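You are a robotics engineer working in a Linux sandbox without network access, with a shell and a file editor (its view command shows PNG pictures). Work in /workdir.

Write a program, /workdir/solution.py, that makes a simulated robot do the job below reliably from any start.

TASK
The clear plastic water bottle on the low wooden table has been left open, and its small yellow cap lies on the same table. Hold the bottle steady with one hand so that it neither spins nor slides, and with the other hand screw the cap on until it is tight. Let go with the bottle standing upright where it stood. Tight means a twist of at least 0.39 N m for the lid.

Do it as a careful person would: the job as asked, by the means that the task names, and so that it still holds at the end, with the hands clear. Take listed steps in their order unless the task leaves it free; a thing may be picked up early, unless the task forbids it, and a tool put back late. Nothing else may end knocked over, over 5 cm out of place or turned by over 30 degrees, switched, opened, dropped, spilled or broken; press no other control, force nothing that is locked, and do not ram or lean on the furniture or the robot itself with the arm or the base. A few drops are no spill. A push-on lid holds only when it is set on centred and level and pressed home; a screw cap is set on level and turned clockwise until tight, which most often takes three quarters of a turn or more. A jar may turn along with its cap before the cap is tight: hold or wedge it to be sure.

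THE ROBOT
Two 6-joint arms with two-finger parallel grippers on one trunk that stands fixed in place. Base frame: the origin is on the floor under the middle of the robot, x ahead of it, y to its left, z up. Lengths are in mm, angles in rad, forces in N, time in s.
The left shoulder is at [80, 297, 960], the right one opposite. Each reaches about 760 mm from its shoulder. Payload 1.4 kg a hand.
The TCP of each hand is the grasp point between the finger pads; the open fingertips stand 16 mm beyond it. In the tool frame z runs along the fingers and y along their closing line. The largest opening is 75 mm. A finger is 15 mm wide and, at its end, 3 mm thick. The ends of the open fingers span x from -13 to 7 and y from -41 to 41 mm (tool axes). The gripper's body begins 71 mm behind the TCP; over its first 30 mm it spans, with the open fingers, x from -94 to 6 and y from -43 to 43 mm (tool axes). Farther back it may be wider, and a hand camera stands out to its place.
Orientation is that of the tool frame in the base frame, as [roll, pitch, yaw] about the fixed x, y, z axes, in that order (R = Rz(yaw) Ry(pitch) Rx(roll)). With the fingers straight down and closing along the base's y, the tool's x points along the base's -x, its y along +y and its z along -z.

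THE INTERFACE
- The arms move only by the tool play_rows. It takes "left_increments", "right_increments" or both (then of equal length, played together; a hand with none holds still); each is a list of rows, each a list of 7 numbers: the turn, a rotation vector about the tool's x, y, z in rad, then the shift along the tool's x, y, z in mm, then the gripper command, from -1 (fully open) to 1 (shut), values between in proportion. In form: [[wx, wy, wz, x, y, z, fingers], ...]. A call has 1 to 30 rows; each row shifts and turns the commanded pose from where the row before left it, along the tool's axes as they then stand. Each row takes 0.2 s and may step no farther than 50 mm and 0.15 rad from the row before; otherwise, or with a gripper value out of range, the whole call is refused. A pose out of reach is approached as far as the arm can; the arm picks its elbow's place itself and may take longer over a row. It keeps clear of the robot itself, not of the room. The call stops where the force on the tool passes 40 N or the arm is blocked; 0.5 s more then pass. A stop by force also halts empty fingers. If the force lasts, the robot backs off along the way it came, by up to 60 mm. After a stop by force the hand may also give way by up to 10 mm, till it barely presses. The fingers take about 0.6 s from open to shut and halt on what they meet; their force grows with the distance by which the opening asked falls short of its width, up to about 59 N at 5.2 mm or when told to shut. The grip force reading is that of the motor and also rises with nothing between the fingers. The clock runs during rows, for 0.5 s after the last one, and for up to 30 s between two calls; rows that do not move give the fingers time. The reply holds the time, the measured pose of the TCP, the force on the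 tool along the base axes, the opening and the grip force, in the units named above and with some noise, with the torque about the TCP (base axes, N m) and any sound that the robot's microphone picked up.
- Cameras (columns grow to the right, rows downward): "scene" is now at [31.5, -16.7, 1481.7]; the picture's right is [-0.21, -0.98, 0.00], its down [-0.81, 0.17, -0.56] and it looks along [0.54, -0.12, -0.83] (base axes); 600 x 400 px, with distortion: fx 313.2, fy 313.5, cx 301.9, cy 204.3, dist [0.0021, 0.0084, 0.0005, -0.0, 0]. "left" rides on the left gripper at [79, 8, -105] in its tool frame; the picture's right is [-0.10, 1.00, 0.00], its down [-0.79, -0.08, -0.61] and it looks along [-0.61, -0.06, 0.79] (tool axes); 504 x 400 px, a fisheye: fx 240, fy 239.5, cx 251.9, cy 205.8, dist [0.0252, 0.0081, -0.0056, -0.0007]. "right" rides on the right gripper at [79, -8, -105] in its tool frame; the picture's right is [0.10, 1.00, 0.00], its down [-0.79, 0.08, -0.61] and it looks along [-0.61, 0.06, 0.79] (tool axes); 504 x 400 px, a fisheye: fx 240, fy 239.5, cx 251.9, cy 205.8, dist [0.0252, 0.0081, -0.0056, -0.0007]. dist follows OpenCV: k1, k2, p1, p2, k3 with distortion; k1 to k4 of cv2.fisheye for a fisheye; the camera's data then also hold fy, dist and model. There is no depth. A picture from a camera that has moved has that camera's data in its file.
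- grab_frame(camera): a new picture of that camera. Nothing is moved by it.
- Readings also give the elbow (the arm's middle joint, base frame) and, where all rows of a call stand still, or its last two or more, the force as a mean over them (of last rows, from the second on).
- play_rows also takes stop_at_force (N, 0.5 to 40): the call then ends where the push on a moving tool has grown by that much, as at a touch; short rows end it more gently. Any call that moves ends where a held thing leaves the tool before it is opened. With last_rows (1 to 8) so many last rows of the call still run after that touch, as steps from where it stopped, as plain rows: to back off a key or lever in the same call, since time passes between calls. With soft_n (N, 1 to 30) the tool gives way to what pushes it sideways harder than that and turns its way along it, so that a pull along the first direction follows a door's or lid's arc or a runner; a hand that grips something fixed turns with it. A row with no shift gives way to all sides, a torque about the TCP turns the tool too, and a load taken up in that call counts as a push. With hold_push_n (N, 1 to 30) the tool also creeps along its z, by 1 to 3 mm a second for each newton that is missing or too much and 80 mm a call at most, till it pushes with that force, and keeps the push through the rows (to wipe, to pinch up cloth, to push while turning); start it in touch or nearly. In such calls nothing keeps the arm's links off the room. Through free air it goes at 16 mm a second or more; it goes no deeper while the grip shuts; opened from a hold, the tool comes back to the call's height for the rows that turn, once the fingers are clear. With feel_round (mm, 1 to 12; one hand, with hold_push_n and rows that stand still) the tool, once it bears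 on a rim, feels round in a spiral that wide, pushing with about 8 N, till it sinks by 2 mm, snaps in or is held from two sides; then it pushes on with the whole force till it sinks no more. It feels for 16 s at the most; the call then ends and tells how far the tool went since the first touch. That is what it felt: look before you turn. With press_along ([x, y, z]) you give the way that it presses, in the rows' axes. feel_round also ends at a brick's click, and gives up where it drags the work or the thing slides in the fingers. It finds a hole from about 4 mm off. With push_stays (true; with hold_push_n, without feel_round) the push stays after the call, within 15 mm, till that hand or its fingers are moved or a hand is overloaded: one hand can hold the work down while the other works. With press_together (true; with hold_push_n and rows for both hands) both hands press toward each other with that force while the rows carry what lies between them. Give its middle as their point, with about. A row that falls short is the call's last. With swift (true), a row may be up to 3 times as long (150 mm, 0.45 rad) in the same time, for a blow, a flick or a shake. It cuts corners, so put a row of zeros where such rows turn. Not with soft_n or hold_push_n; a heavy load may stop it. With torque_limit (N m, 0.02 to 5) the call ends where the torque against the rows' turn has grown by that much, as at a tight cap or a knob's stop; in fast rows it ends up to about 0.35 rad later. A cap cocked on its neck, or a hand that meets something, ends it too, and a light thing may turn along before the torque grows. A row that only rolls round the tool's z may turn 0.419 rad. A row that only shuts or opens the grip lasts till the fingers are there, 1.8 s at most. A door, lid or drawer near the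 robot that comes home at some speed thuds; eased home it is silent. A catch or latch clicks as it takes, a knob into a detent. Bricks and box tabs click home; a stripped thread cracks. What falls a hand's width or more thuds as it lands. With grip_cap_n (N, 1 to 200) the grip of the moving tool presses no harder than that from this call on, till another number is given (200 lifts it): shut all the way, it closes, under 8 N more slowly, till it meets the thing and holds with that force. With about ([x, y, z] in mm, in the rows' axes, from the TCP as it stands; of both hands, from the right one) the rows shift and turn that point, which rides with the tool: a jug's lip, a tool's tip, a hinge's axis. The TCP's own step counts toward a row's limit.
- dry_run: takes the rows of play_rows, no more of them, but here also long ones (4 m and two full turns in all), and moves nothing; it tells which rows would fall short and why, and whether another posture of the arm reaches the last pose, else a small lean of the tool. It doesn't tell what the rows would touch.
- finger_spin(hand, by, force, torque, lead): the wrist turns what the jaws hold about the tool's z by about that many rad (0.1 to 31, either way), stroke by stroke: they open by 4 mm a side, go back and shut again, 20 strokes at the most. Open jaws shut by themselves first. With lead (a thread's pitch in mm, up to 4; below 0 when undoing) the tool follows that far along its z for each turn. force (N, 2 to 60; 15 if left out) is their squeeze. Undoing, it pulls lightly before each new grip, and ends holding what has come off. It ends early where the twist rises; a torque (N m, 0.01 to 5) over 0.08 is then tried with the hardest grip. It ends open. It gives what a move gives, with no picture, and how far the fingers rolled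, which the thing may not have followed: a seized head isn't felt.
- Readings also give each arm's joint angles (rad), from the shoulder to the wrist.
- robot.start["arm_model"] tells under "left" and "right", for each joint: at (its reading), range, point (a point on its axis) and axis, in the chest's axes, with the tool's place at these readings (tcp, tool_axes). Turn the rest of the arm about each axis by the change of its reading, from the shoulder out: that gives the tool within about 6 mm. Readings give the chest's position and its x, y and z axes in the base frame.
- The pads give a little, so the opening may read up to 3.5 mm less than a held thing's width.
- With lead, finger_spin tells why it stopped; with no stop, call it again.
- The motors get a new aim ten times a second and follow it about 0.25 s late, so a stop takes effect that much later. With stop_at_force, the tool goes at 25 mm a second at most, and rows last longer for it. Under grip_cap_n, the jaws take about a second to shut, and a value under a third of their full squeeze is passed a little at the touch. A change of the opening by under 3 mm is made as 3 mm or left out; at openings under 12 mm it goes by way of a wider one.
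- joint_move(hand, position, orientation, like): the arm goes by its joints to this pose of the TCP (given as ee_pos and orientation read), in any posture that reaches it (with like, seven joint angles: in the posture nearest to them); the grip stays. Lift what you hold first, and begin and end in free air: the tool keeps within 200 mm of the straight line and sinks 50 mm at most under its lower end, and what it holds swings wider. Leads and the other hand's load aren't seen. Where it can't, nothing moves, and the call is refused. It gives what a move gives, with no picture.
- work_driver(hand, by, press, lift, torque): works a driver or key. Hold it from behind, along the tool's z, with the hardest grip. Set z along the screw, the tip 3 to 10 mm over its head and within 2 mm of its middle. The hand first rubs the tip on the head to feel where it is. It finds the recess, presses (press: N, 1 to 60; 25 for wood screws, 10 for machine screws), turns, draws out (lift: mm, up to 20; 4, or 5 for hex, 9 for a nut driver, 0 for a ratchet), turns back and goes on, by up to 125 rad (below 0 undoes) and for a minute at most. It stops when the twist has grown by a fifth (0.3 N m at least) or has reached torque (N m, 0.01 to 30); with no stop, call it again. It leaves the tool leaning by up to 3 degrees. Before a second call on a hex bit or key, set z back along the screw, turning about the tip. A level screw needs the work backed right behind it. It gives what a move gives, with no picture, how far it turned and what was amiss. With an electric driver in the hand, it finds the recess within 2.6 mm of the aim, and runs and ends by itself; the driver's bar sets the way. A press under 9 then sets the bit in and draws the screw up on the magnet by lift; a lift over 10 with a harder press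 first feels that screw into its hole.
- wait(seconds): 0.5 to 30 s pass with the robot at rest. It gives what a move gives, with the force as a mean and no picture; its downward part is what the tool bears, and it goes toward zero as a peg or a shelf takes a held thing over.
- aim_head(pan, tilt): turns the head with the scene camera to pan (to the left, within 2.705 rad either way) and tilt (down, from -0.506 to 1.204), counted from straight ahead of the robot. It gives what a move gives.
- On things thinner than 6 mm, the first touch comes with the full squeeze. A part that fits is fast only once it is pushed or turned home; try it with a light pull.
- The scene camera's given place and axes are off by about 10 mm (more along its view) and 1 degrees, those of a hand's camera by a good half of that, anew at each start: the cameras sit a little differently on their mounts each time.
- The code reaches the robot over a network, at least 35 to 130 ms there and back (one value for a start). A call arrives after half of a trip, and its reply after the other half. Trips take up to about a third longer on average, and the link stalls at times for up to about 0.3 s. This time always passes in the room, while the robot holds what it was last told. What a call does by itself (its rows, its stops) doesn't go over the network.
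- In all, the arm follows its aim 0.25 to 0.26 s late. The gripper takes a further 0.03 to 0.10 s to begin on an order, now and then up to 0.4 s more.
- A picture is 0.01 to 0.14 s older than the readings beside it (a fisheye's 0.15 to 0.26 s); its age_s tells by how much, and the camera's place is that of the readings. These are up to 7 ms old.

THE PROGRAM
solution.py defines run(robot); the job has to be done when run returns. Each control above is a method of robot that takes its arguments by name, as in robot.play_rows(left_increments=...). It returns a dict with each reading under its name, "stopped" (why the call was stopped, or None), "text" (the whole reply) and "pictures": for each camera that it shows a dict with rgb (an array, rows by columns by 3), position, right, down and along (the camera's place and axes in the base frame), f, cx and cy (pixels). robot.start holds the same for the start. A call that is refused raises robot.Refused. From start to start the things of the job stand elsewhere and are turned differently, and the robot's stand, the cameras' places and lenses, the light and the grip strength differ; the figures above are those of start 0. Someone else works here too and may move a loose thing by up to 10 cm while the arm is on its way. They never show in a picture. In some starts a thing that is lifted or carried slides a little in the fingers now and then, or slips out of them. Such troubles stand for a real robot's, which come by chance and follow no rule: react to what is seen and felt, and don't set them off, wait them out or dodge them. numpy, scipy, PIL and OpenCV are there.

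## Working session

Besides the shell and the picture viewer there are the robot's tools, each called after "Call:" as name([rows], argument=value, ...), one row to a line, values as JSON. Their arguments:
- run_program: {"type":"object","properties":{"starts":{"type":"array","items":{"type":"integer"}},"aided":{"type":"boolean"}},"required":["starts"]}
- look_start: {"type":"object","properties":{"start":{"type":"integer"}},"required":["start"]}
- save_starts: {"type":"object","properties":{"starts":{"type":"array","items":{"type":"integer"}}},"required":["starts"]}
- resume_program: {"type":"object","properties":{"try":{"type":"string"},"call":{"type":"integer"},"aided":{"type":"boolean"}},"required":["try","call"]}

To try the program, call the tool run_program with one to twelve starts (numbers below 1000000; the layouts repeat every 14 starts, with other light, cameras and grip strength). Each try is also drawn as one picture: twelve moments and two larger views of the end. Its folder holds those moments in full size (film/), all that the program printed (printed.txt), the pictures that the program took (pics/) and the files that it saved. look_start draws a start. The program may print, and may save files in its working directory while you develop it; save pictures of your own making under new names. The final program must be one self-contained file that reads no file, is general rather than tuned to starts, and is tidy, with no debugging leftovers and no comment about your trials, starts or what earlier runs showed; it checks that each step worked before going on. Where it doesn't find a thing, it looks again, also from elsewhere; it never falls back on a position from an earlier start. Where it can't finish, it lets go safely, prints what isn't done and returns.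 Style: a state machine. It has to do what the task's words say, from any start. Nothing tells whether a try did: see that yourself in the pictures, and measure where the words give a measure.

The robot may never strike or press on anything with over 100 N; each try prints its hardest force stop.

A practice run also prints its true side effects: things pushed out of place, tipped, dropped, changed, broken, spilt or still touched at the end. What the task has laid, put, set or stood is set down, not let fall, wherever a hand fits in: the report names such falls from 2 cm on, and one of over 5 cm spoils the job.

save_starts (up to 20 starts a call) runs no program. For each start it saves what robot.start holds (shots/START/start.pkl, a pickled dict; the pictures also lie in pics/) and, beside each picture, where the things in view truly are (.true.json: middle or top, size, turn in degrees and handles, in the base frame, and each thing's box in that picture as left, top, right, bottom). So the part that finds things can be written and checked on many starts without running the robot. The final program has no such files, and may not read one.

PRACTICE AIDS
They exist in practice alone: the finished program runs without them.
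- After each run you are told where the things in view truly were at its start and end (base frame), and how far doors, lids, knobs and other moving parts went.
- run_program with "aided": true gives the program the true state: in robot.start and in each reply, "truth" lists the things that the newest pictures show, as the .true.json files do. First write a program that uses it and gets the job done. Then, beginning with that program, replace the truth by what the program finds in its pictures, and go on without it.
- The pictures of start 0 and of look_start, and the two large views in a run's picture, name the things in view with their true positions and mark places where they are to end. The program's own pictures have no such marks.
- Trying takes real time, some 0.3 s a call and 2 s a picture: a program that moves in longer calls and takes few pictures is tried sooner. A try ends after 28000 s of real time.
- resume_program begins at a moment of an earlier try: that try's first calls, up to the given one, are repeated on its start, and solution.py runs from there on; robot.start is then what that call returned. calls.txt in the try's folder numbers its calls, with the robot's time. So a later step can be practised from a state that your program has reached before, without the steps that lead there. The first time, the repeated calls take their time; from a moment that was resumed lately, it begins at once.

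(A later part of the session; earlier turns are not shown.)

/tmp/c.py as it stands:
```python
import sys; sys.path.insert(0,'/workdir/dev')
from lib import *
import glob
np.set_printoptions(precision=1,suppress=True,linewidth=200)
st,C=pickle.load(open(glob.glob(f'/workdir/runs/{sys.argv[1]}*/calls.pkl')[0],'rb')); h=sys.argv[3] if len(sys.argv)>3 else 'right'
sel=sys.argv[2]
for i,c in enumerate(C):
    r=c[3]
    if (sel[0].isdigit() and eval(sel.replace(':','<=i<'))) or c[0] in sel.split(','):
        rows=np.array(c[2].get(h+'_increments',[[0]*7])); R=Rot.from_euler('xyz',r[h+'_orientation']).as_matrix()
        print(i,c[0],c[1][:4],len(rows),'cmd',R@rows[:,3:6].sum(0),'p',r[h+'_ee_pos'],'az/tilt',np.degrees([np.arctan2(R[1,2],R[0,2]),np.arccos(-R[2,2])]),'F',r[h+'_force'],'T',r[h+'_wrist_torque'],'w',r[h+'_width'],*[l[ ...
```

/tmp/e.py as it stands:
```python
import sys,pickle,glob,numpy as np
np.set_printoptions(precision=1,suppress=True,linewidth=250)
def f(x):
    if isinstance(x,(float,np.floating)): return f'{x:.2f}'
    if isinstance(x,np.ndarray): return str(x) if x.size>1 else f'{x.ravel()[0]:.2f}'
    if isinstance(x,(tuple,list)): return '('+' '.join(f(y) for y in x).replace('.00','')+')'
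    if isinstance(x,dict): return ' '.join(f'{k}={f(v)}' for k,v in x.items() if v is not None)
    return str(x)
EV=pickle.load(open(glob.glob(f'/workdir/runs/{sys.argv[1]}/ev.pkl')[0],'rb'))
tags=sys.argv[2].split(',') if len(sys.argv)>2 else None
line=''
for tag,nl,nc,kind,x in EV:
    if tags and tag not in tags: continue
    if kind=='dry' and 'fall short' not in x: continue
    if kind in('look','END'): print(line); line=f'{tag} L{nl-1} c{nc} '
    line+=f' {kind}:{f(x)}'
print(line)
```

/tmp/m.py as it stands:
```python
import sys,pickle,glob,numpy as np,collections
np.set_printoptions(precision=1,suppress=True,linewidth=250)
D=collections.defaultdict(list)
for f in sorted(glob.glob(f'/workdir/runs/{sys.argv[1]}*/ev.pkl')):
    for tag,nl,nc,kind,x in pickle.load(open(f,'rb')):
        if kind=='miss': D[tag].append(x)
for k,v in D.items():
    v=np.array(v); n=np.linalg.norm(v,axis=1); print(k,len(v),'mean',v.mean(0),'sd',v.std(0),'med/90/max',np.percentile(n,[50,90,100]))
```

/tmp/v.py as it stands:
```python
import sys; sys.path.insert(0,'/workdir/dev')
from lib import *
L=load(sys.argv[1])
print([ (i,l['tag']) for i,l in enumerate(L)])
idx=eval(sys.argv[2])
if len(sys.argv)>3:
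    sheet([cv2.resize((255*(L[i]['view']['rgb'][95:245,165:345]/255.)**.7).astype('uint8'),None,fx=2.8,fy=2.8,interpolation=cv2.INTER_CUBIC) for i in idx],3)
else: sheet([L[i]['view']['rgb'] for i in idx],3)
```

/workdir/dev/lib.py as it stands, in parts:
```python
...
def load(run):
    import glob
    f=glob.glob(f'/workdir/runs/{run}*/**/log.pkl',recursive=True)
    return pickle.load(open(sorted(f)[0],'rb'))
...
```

```bash
cd /workdir; python3 /tmp/e.py 019_start2005 find_neck | cut -c1-300; python3 /tmp/e.py 019_start2007 | grep odd | cut -c1-600; python3 /tmp/c.py 019_start2007 locate_cap,take_cap,find_neck | cut -c1-170; python3 /tmp/m.py 019;  python3 /tmp/v.py 019_start2005 "[i for i,l in enumerate(L) if l['tag']=='find_neck'][:6]" >/dev/null
```

```text
 miss:[-0.4  0.8  1.4]
find_neck L11 c43  look:(right [480.  173.5 765.3] ) seek_collar:([498.3 170.3 644.6] 0.65)
find_neck L11 c43  END:held=[ 2.1 -0.  14.5] tilt=45.00 twist=0.00 neck=[486.5 178.9 651.8] miss:[-1.5  2.4  0.7]
find_neck L12 c45  look:(right [479.1 174.6 763.9] ) seek_collar:([470.1 175.6 671.8] 0.68)
find_neck L12 c45  END:held=[ 2.1 -0.  14.5] tilt=45.00 twist=0.00 neck=[486.5 178.9 651.8] miss:[-0.7  0.3 -1.8]
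find_neck L13 c47  look:(right [480.  172.7 761.9] ) seek_collar:([495.2 204.7 634.2] 0.70)
find_neck L13 c47  END:held=[ 2.1 -0.  14.5] tilt=45.00 twist=0.00 neck=[486.5 178.9 651.8] miss:[-0.6  0.2 -1.7]
find_neck L14 c49  look:(right [480.1 172.6 761.9] ) seek_collar:([494.4 203.8 635.1] 0.72) update:(True [492.7 201.5 637.6]) miss:[-2.9 -4.3 -8.5]
find_neck L15 c51  look:(right [485.7 192.9 710. ] ) seek_collar:([523.6 190.5 642.2] 0.71) update:(False [523.6 190.5 642.2])
find_neck L15 c51  END:held=[ 2.1 -0.  14.5] tilt=45.00 twist=0.00 neck=[523.6 190.5 642.2] miss:[-1.5 -1.2 -4.7]
find_neck L16 c53  look:(right [476.2 167.9 753.6] ) seek_collar:([498.8 167.  647.6] 0.75) update:(True [498.7 166.9 647.7]) miss:[0.1 1.1 1.5]
find_neck L17 c55  look:(right [493.6 160.5 726.3] ) seek_collar:([501.7 171.4 640.9] 0.79) update:(True [500.4 169.5 643.1]) miss:[-0.1  0.  -0.9]
find_neck L18 c57  look:(right [495.1 163.9 694.8] ) seek_collar:([503.4 175.  639.3] 0.92) update:(True [501.3 172.  641.2]) dry:right hand would fall short: row 1, 2 (row 1: the arm is stretched; short by 6.0 mm and 0.087 rad; no clear posture reaches the last pose from here; it does with the tool
find_neck L18 c57  END:held=[ 2.1 -0.  14.5] tilt=45.00 twist=0.00 stroke=[66. 20.] neck=[501.3 172.  641.2]
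turn_cap L24 c100  END:held=[ 3.5 -0.  14.4] tilt=45.00 twist=0.56 stroke=[80. 20.] neck=[451.   41.5 655.6] odd:(right hand out of reach, approached as far as the arm can: row 1 (row 1: the arm can't take that pose from this posture; short by 0.0 mm and 0.052 rad))
18 locate_cap play 4 cmd [0. 0. 0.] p [402.3, -163.9, 893.4] az/tilt [78.2  0.6] F [-0.2, 0.4, 0.6] T [0.0, 0.01, 0.0] w 50.0
19 locate_cap play 7 cmd [  53.8   98.3 -151.9] p [457.5, -82.4, 735.7] az/tilt [25.6 11. ] F [-8.2, -5.2, 3.3] T [0.05, -0.01, -0.01] w 50.0
20 locate_cap wait 1 cmd [0. 0. 0.] p [457.7, -82.3, 735.9] az/tilt [26. 11.] F [-2.6, -2.2, 1.3] T [0.04, -0.03, -0.02] w 50.0
21 take_cap play 7 cmd [-13.6   1.5   7.9] p [447.6, -80.0, 737.6] az/tilt [22.3 45.7] F [2.4, 0.9, -2.7] T [0.01, 0.09, -0.02] w 50.0
22 take_cap play 5 cmd [   1.7    1.5 -155.3] p [451.5, -76.7, 591.0] az/tilt [22.1 45.9] F [-1.7, -0.3, 5.1] T [-0.07, 0.1, -0.05] w 50.0
23 take_cap wait 1 cmd [0. 0. 0.] p [451.5, -76.6, 591.0] az/tilt [22.1 45.9] F [-2.1, -0.3, 3.0] T [-0.01, 0.05, 0.0] w 50.0
24 take_cap play 3 cmd [ 15.7   4.2 -70.7] p [468.7, -69.1, 522.6] az/tilt [22.4 46.3] F [-2.4, -0.9, 4.8] T [0.05, -0.03, -0.06] w 50.0
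25 take_cap wait 1 cmd [0. 0. 0.] p [469.7, -69.6, 522.8] az/tilt [22.4 46.4] F [-1.3, -1.4, 3.6] T [0.05, -0.09, -0.04] w 50.0
26 take_cap play 2 cmd [ 16.2   4.3 -36.5] p [483.4, -65.1, 485.7] az/tilt [21.9 46.1] F [-3.6, -1.9, 5.3] T [0.06, -0.05, -0.02] w 50.0
27 take_cap play 4 cmd [4.3 2.9 3.9] p [486.3, -64.6, 486.2] az/tilt [21.7 45.7] F [-1.0, -0.9, 2.3] T [0.03, -0.06, -0.04] w 50.0
28 take_cap wait 1 cmd [0. 0. 0.] p [486.4, -64.7, 486.2] az/tilt [21.7 45.7] F [-1.8, -0.1, 1.7] T [0.07, -0.03, -0.03] w 50.0
29 take_cap play 4 cmd [ -4.7   0.3 -15.2] p [484.1, -64.0, 473.8] az/tilt [21.8 45.8] F [-2.3, -1.7, 3.4] T [0.03, 0.04, 0.02] w 50.0
30 take_cap play 4 cmd [0. 0. 0.] p [484.6, -64.3, 473.5] az/tilt [21.3 45.9] F [-1.1, -0.8, 3.3] T [0.02, -0.01, 0.0] w 30.4
31 take_cap play 1 cmd [ 7.5  3.  23.2] p [481.2, -66.9, 484.1] az/tilt [22.  45.4] F [1.9, 2.7, -9.0] T [-0.07, 0.06, -0.03] w 30.4
32 take_cap play 3 cmd [-14.9  -3.4  37.3] p [470.0, -71.2, 522.3] az/tilt [21.6 45.7] F [2.8, 1.0, -5.0] T [-0.03, 0.0, 0.03] w 30.4
33 take_cap play 5 cmd [-13.9  -5.   60.1] p [456.1, -75.0, 582.7] az/tilt [21.9 45.9] F [3.0, 0.4, -7.0] T [-0.06, 0.04, 0.08] w 30.4
34 take_cap play 11 cmd [ -8.2  -3.8 145.4] p [451.8, -76.2, 731.7] az/tilt [22.2 45.7] F [2.7, 1.3, -3.0] T [0.03, -0.07, 0.07] w 30.4
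35 find_neck play 5 cmd [-37.1  93.5  23.7] p [443.2, 23.4, 762.2] az/tilt [50.  45.5] F [-5.5, -3.7, 2.1] T [0.06, -0.05, -0.12] w 30.4
36 find_neck wait 1 cmd [0. 0. 0.] p [442.8, 23.4, 762.1] az/tilt [50.  45.4] F [-3.2, -2.0, 0.2] T [0.03, -0.02, -0.06] w 30.4
37 find_neck play 1 cmd [  2.7  11.9 -27.5] p [441.5, 33.4, 731.3] az/tilt [49.6 45.8] F [-3.0, -4.3, 3.5] T [-0.05, 0.05, 0.06] w 30.4
38 find_neck wait 1 cmd [0. 0. 0.] p [441.5, 33.5, 731.4] az/tilt [49.6 45.8] F [-3.0, -2.5, 1.9] T [-0.02, 0.06, 0.06] w 30.4
39 find_neck play 1 cmd [  0.9   0.5 -26.2] p [443.3, 34.9, 706.4] az/tilt [50. 46.] F [-4.2, -3.3, 4.6] T [-0.08, 0.07, -0.04] w 30.4
40 find_neck wait 1 cmd [0. 0. 0.] p [443.2, 35.0, 706.4] az/tilt [50. 46.] F [-1.9, -2.5, 2.8] T [-0.06, 0.05, -0.01] w 30.4
locate_bottle 10 mean [-1.2  0.4 -1.1] sd [1.  0.6 0.9] med/90/max [2.  3.2 3.8]
hold_bottle 50 mean [ 0.2  0.  -0.1] sd [1.4 1.  0.9] med/90/max [1.4 2.9 3.9]
locate_cap 10 mean [0.4 0.8 0.2] sd [0.9 1.  1. ] med/90/max [1.8 2.7 2.9]
take_cap 80 mean [-0.9 -0.3 -0.7] sd [1.5 1.2 1.5] med/90/max [1.9 4.  7. ]
find_neck 35 mean [-1.3 -0.8 -1.4] sd [1.1 1.4 1.8] med/90/max [ 2.5  4.6 10. ]
turn_cap 59 mean [-0.2  0.8  1.5] sd [1.3 1.2 1.8] med/90/max [ 2.   3.5 16.4]
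regrip 52 mean [-0.  -0.2 -0.6] sd [1.2 1.1 1.4] med/90/max [1.7 2.8 8.3]
let_go 40 mean [-1.1 -0.7 -3.1] sd [1.2 1.9 3.2] med/90/max [ 3.2  7.7 15.5]
```

View /tmp/a.png

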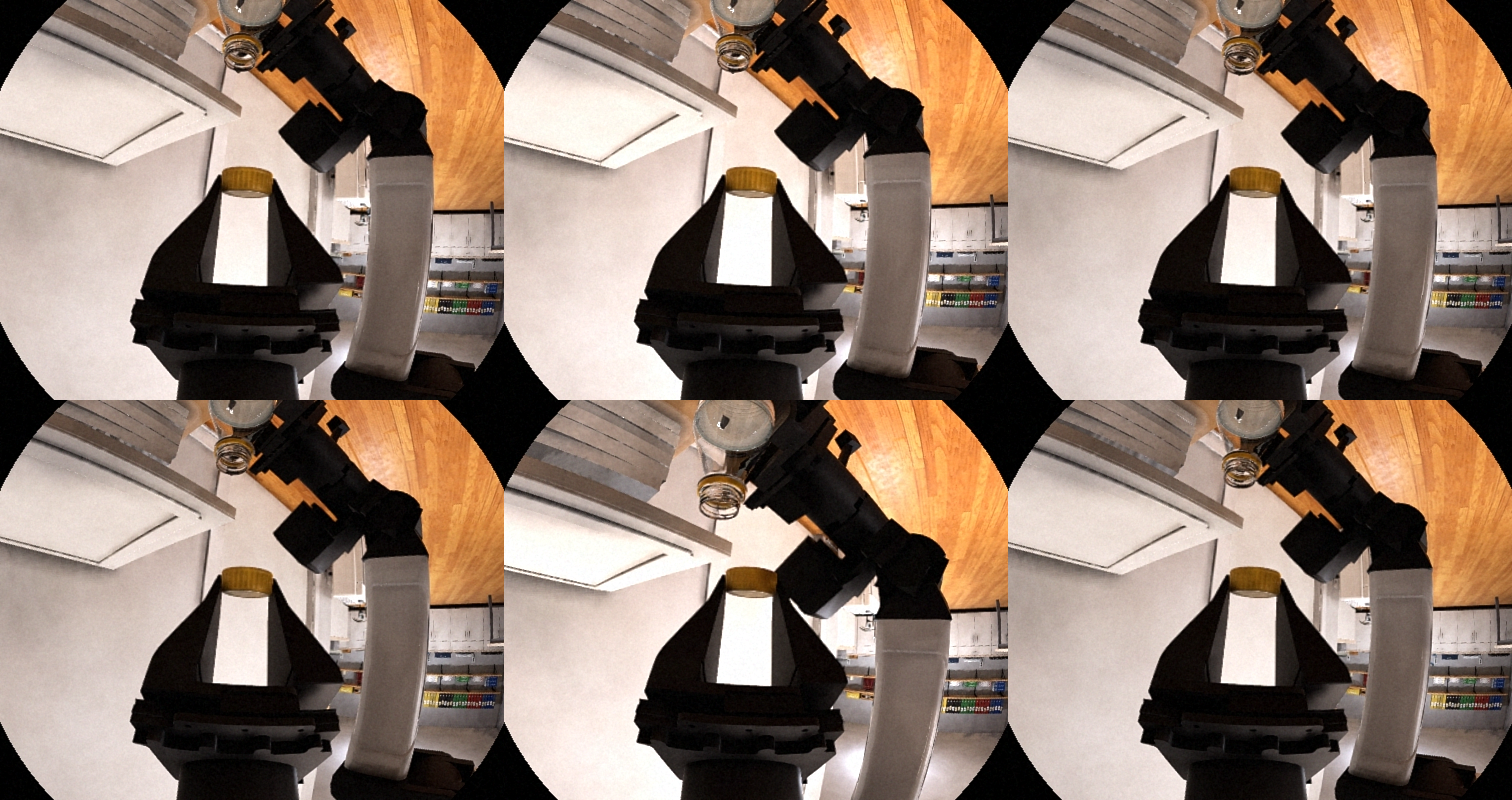

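```bash
cd /workdir/dev; cat > e20.py <<'E'
import pickle,glob,numpy as np,json
np.set_printoptions(precision=1,suppress=True,linewidth=200)
for f in sorted(glob.glob('/workdir/runs/01[6789]_*/ev.pkl')):
    EV=pickle.load(open(f,'rb'))
    M=[x for t,nl,nc,k,x in EV if t=='find_neck' and k=='seek_collar']
    if not M: continue
    N=[x['neck'] for t,nl,nc,k,x in EV if t=='aim_cap' and k=='END'][-1]
    B=[x[1] for t,nl,nc,k,x in EV if t=='hold_bottle' and k=='update'][-1]
    print(f.split('/')[-2][4:],'R-L',N-B,[round(m[1],2) for m in M],[round(x[1],2) for t,nl,nc,k,x in EV if t in('aim_cap','set_on') and k=='seek_collar'],'min seek',round(min(x[1] for t,nl,nc,k,x in EV if t in('regrip','check_home','let_go') and k=='seek'),2),round(min(x[1] for t,nl,nc,k,x in EV if t in('take_cap') and k=='seek'),2),round(min(x[2] for t,nl,nc,k,x in EV if t in('aim_cap') and k=='fit_outline'),2))
for s in (5,19):
  for c in ('scene','left','right'):
    print([(t['name'],t['centre'],t.get('yaw')) for t in json.load(open(f'/workdir/shots/{s}/pics/000_{c}.true.json'))['things'] if 'bin' in t['name'] or 'bundle' in t['name']][:4])
E
python3 e20.py
```

```text
start12 R-L [-1.2 16.4 13.9] [0.76, 0.93, 0.92] [0.91, 0.92, 0.88, 0.89, 0.91, 0.93] min seek 0.81 0.88 0.88
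start6 R-L [ 4.4 11.4 -2.9] [0.85, 0.85, 0.9] [0.93, 0.95, 0.95] min seek 0.81 0.72 0.82
start7 R-L [ 7.8 12.4 -5.1] [0.91, 0.95, 0.92] [0.85, 0.92, 0.93] min seek 0.75 0.85 1.0
start8 R-L [ 3.1 10.   2.6] [0.86, 0.93, 0.94] [0.94, 0.94, 0.93, 0.94, 0.96, 0.94] min seek 0.83 0.72 0.78
start9 R-L [ 1.1 15.3 10.3] [0.8, 0.93, 0.95] [0.95, 0.94, 0.97] min seek 0.83 0.9 0.88
start11 R-L [ 9.   6.9 -6.9] [0.93, 0.91, 0.92] [0.87, 0.9, 0.95] min seek 0.77 0.88 0.88
start12 R-L [ 2.  14.5 13.9] [0.78, 0.88, 0.94] [0.89, 0.89, 0.92] min seek 0.77 0.76 0.8
start3 R-L [ 14.6  -5.1 -11.2] [0.71, 0.85, 0.89] [0.93, 0.92, 0.9, 0.91, 0.92, 0.93] min seek 0.85 0.82 0.85
start8 R-L [ 4.6 11.   2.2] [0.92, 0.93, 0.93] [0.92, 0.89, 0.92, 0.93, 0.93, 0.96] min seek 0.85 0.9 0.9
start101 R-L [13.4 -5.8 -8.6] [0.8, 0.92, 0.92] [0.94, 0.94, 0.95] min seek 0.77 0.86 0.9
start1010 R-L [ 3.5 14.7  3.1] [0.9, 0.93, 0.93] [0.9, 0.95, 0.93] min seek 0.79 0.88 0.9
start202 R-L [ 7.1  8.2 -3.6] [0.89, 0.91, 0.92] [0.91, 0.93, 0.9] min seek 0.79 0.74 0.82
start303 R-L [ 3.7 17.1  8.9] [0.78, 0.9, 0.94] [0.88, 0.93, 0.96] min seek 0.81 0.81 0.93
start404 R-L [ 0.7 16.7 13.7] [0.91, 0.9, 0.92] [0.93, 0.94, 0.92] min seek 0.81 0.85 0.97
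start505 R-L [ 7.6 -0.3 -8.4] [0.84, 0.92, 0.95] [0.94, 0.91, 0.97] min seek 0.81 0.89 0.97
start606 R-L [0.7 9.6 5.4] [0.95, 0.93, 0.95] [0.93, 0.95, 0.95] min seek 0.83 0.76 0.88
start707 R-L [ 9.6  6.9 -4.3] [0.77, 0.84, 0.89] [0.92, 0.93, 0.94] min seek 0.9 0.9 0.95
start808 R-L [-5.  11.9  3. ] [0.93, 0.93, 0.95] [0.95, 0.97, 0.96] min seek 0.85 0.94 0.8
start909 R-L [-4.6 12.8 12.6] [0.81, 0.94, 0.91] [0.86, 0.9, 0.93] min seek 0.83 0.75 0.88
start2001 R-L [-4.  15.3 11.4] [0.89, 0.92, 0.91] [0.94, 0.92, 0.98] min seek 0.83 0.89 0.9
start2003 R-L [ 7.8 -0.3 -7. ] [0.75, 0.93, 0.93] [0.93, 0.93, 0.93] min seek 0.73 0.84 0.9
start2005 R-L [ 14.6  -4.4 -11.4] [0.65, 0.68, 0.7, 0.72, 0.71, 0.75, 0.79, 0.92] [0.93, 0.92, 0.95] min seek 0.9 0.88 0.93
start2007 R-L [ 1.4 12.5  4.1] [0.9, 0.91, 0.93] [0.92, 0.91, 0.93] min seek 0.77 0.9 0.75
start2009 R-L [ 9.3  9.6 -4.4] [0.92, 0.89, 0.92] [0.9, 0.92, 0.89] min seek 0.77 0.85 0.95
start2011 R-L [ 2.3 16.4  9.6] [0.87, 0.89, 0.94] [0.91, 0.95, 0.94] min seek 0.0 0.88 1.0
start2014 R-L [ 0.5 13.7 13.3] [0.88, 0.91, 0.94] [0.93, 0.92, 0.93] min seek 0.73 0.86 0.85
start2016 R-L [ 3.7 15.8  3.9] [0.92, 0.9, 0.92] [0.93, 0.94, 0.95] min seek 0.71 0.81 0.88
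start2018 R-L [ 3.3 14.9  2.9] [0.95, 0.92, 0.91] [0.89, 0.93, 0.93] min seek 0.69 0.86 0.93
start2020 R-L [0.4 7.5 6.3] [0.93, 0.89, 0.91] [0.94, 0.92, 0.91] min seek 0.77 0.78 0.88
[]
[]
[]
[]
[]
[]
```

```bash
cd /workdir; python3 /tmp/e.py 019_start2011 regrip,turn_cap,check_home,let_go | cut -c1-330 | sed 's/END.*neck=[^]]*]//' | grep -v '^turn_cap L[0-9]* c[0-9]*  *$' | tail -12; python3 - <<'E'
import pickle,glob,numpy as np
for f in sorted(glob.glob('/workdir/runs/019_*/ev.pkl')):
    for t,nl,nc,k,x in pickle.load(open(f,'rb')):
        if k=='miss' and np.linalg.norm(x)>7 or k=='odd': print(f.split('/')[-2],t,nc,x)
E
grep -l . /workdir/shots/5/pics/*.true.json | head -3; python3 -c "
import json,glob
for s in (5,19):
  for f in glob.glob(f'/workdir/shots/{s}/pics/*.true.json'): print([t['name'] for t in json.load(open(f))['things']])"; python3 - <<'E'
import pickle
L=pickle.load(open('/workdir/runs/015_start5/log.pkl','rb')); print(L[0].keys())
E
ls /workdir/runs/015_start5/pics | head -5; ls /workdir/runs/019_start2007/pics | head -5
```

```text
regrip L22 c80   miss:[1.6 2.7 1.7] tq:(62 0.12 0.04) tq:(43 0.14 0.07) tq:(28 0.16 -0.02)
regrip L23 c85  look:(right [478.9 140.3 684. ] ) seek:([489.1 145.6 662. ] 0.94) update:(True [486.8 144.1 662.5]) gap_over_collar:3.96 miss:[1.3 0.7 0.8]
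regrip L24 c87  look:(right [485.4 135.9 684.9] ) seek:([485.3 148.9 658. ] 0.81) update:(True [484.8 144.  659.4]) gap_over_collar:3.27 settle:1.80
regrip L24 c90   miss:[1.4 3.6 0.8] tq:(63 0.13 0.04) tq:(44 0.11 0.07) tq:(29 0.13 0.07)
regrip L25 c95  look:(right [476.5 137.  680.7] ) seek:([490.  147.2 660.8] 0.79) update:(True [487.2 145.3 661.6]) gap_over_collar:3.47 miss:[0.3 0.6 0.1]
regrip L26 c97  look:(right [484.2 137.4 683.3] ) seek:([484.7 147.  658.9] 0.94) update:(True [484.5 144.9 659.5]) gap_over_collar:2.59 settle:0.46
regrip L26 c101   miss:[1.7 3.  1.7] tq:(63 0.08 -0.01) tq:(45 0.42 -0.31) tq:(36 0.75 -0.56)
check_home L27 c106  look:(right [478.5 138.5 683.4] ) seek:([484.2 147.9 661.1] 0.79) update:(True [481.8 145.8 661.9]) gap_over_collar:3.03
check_home L27 c106   miss:[-0.3 -0.4 -5.8] miss:[-1.7  2.1 -0.8] miss:[-1.9 -1.6  1.1]
let_go L28 c111  look:(right [477.1 138.6 710.4] ) seek:([500.3 150.5 646.6] 0)
let_go L29 c112  look:(right [477.2 138.6 710.5] ) seek:([489.1 132.5 659.4] 0.98) update:(True [491.1 136.2 657.6]) gap_over_collar:3.19 miss:[ 1.2  0.8 -3.5]
let_go L29 c113  
019_start2005 take_cap 38 [-5.23359304 -3.03104768 -3.55855164]
019_start2005 find_neck 50 [-2.91752202 -4.279624   -8.50065219]
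019_start2005 turn_cap 114 [ 7.0416369   5.97021531 13.60688485]
019_start2005 regrip 127 [-4.26876226 -1.91161686 -6.86156537]
019_start2005 let_go 148 [-1.28501179 -3.5353893  -6.69209266]
019_start2005 let_go 153 [-0.9 -1.7 -7.5]
019_start2007 check_home 101 ["right hand out of reach, approached as far as the arm can: row 1 (row 1: the arm can't take that pose from this posture; short by 0.0 mm and 0.052 rad)"]
019_start2007 let_go 103 [ -0.29578383  -7.96360671 -13.31247303]
019_start2007 let_go 108 [ -2.   -2.6 -12. ]
019_start2014 let_go 127 [-3.5 -3.6 -8.5]
/workdir/shots/5/pics/000_left.true.json
/workdir/shots/5/pics/000_right.true.json
/workdir/shots/5/pics/000_scene.true.json
['water bottle', 'printer front door', 'printed page', 'lid']
['water bottle', 'printer front door', 'printed page', 'lid']
['water bottle', 'printer front door', 'printed page', 'lid']
['water bottle', 'lid']
['water bottle', 'lid']
['water bottle', 'lid']
dict_keys(['tag', 'hand', 'view', 'p', 'R', 'opening', 'truth', 'call', 'r'])
000_left.json
000_left.png
000_right.json
000_right.png
000_scene.json
000_left.json
000_left.png
000_right.json
000_right.png
000_scene.json
```

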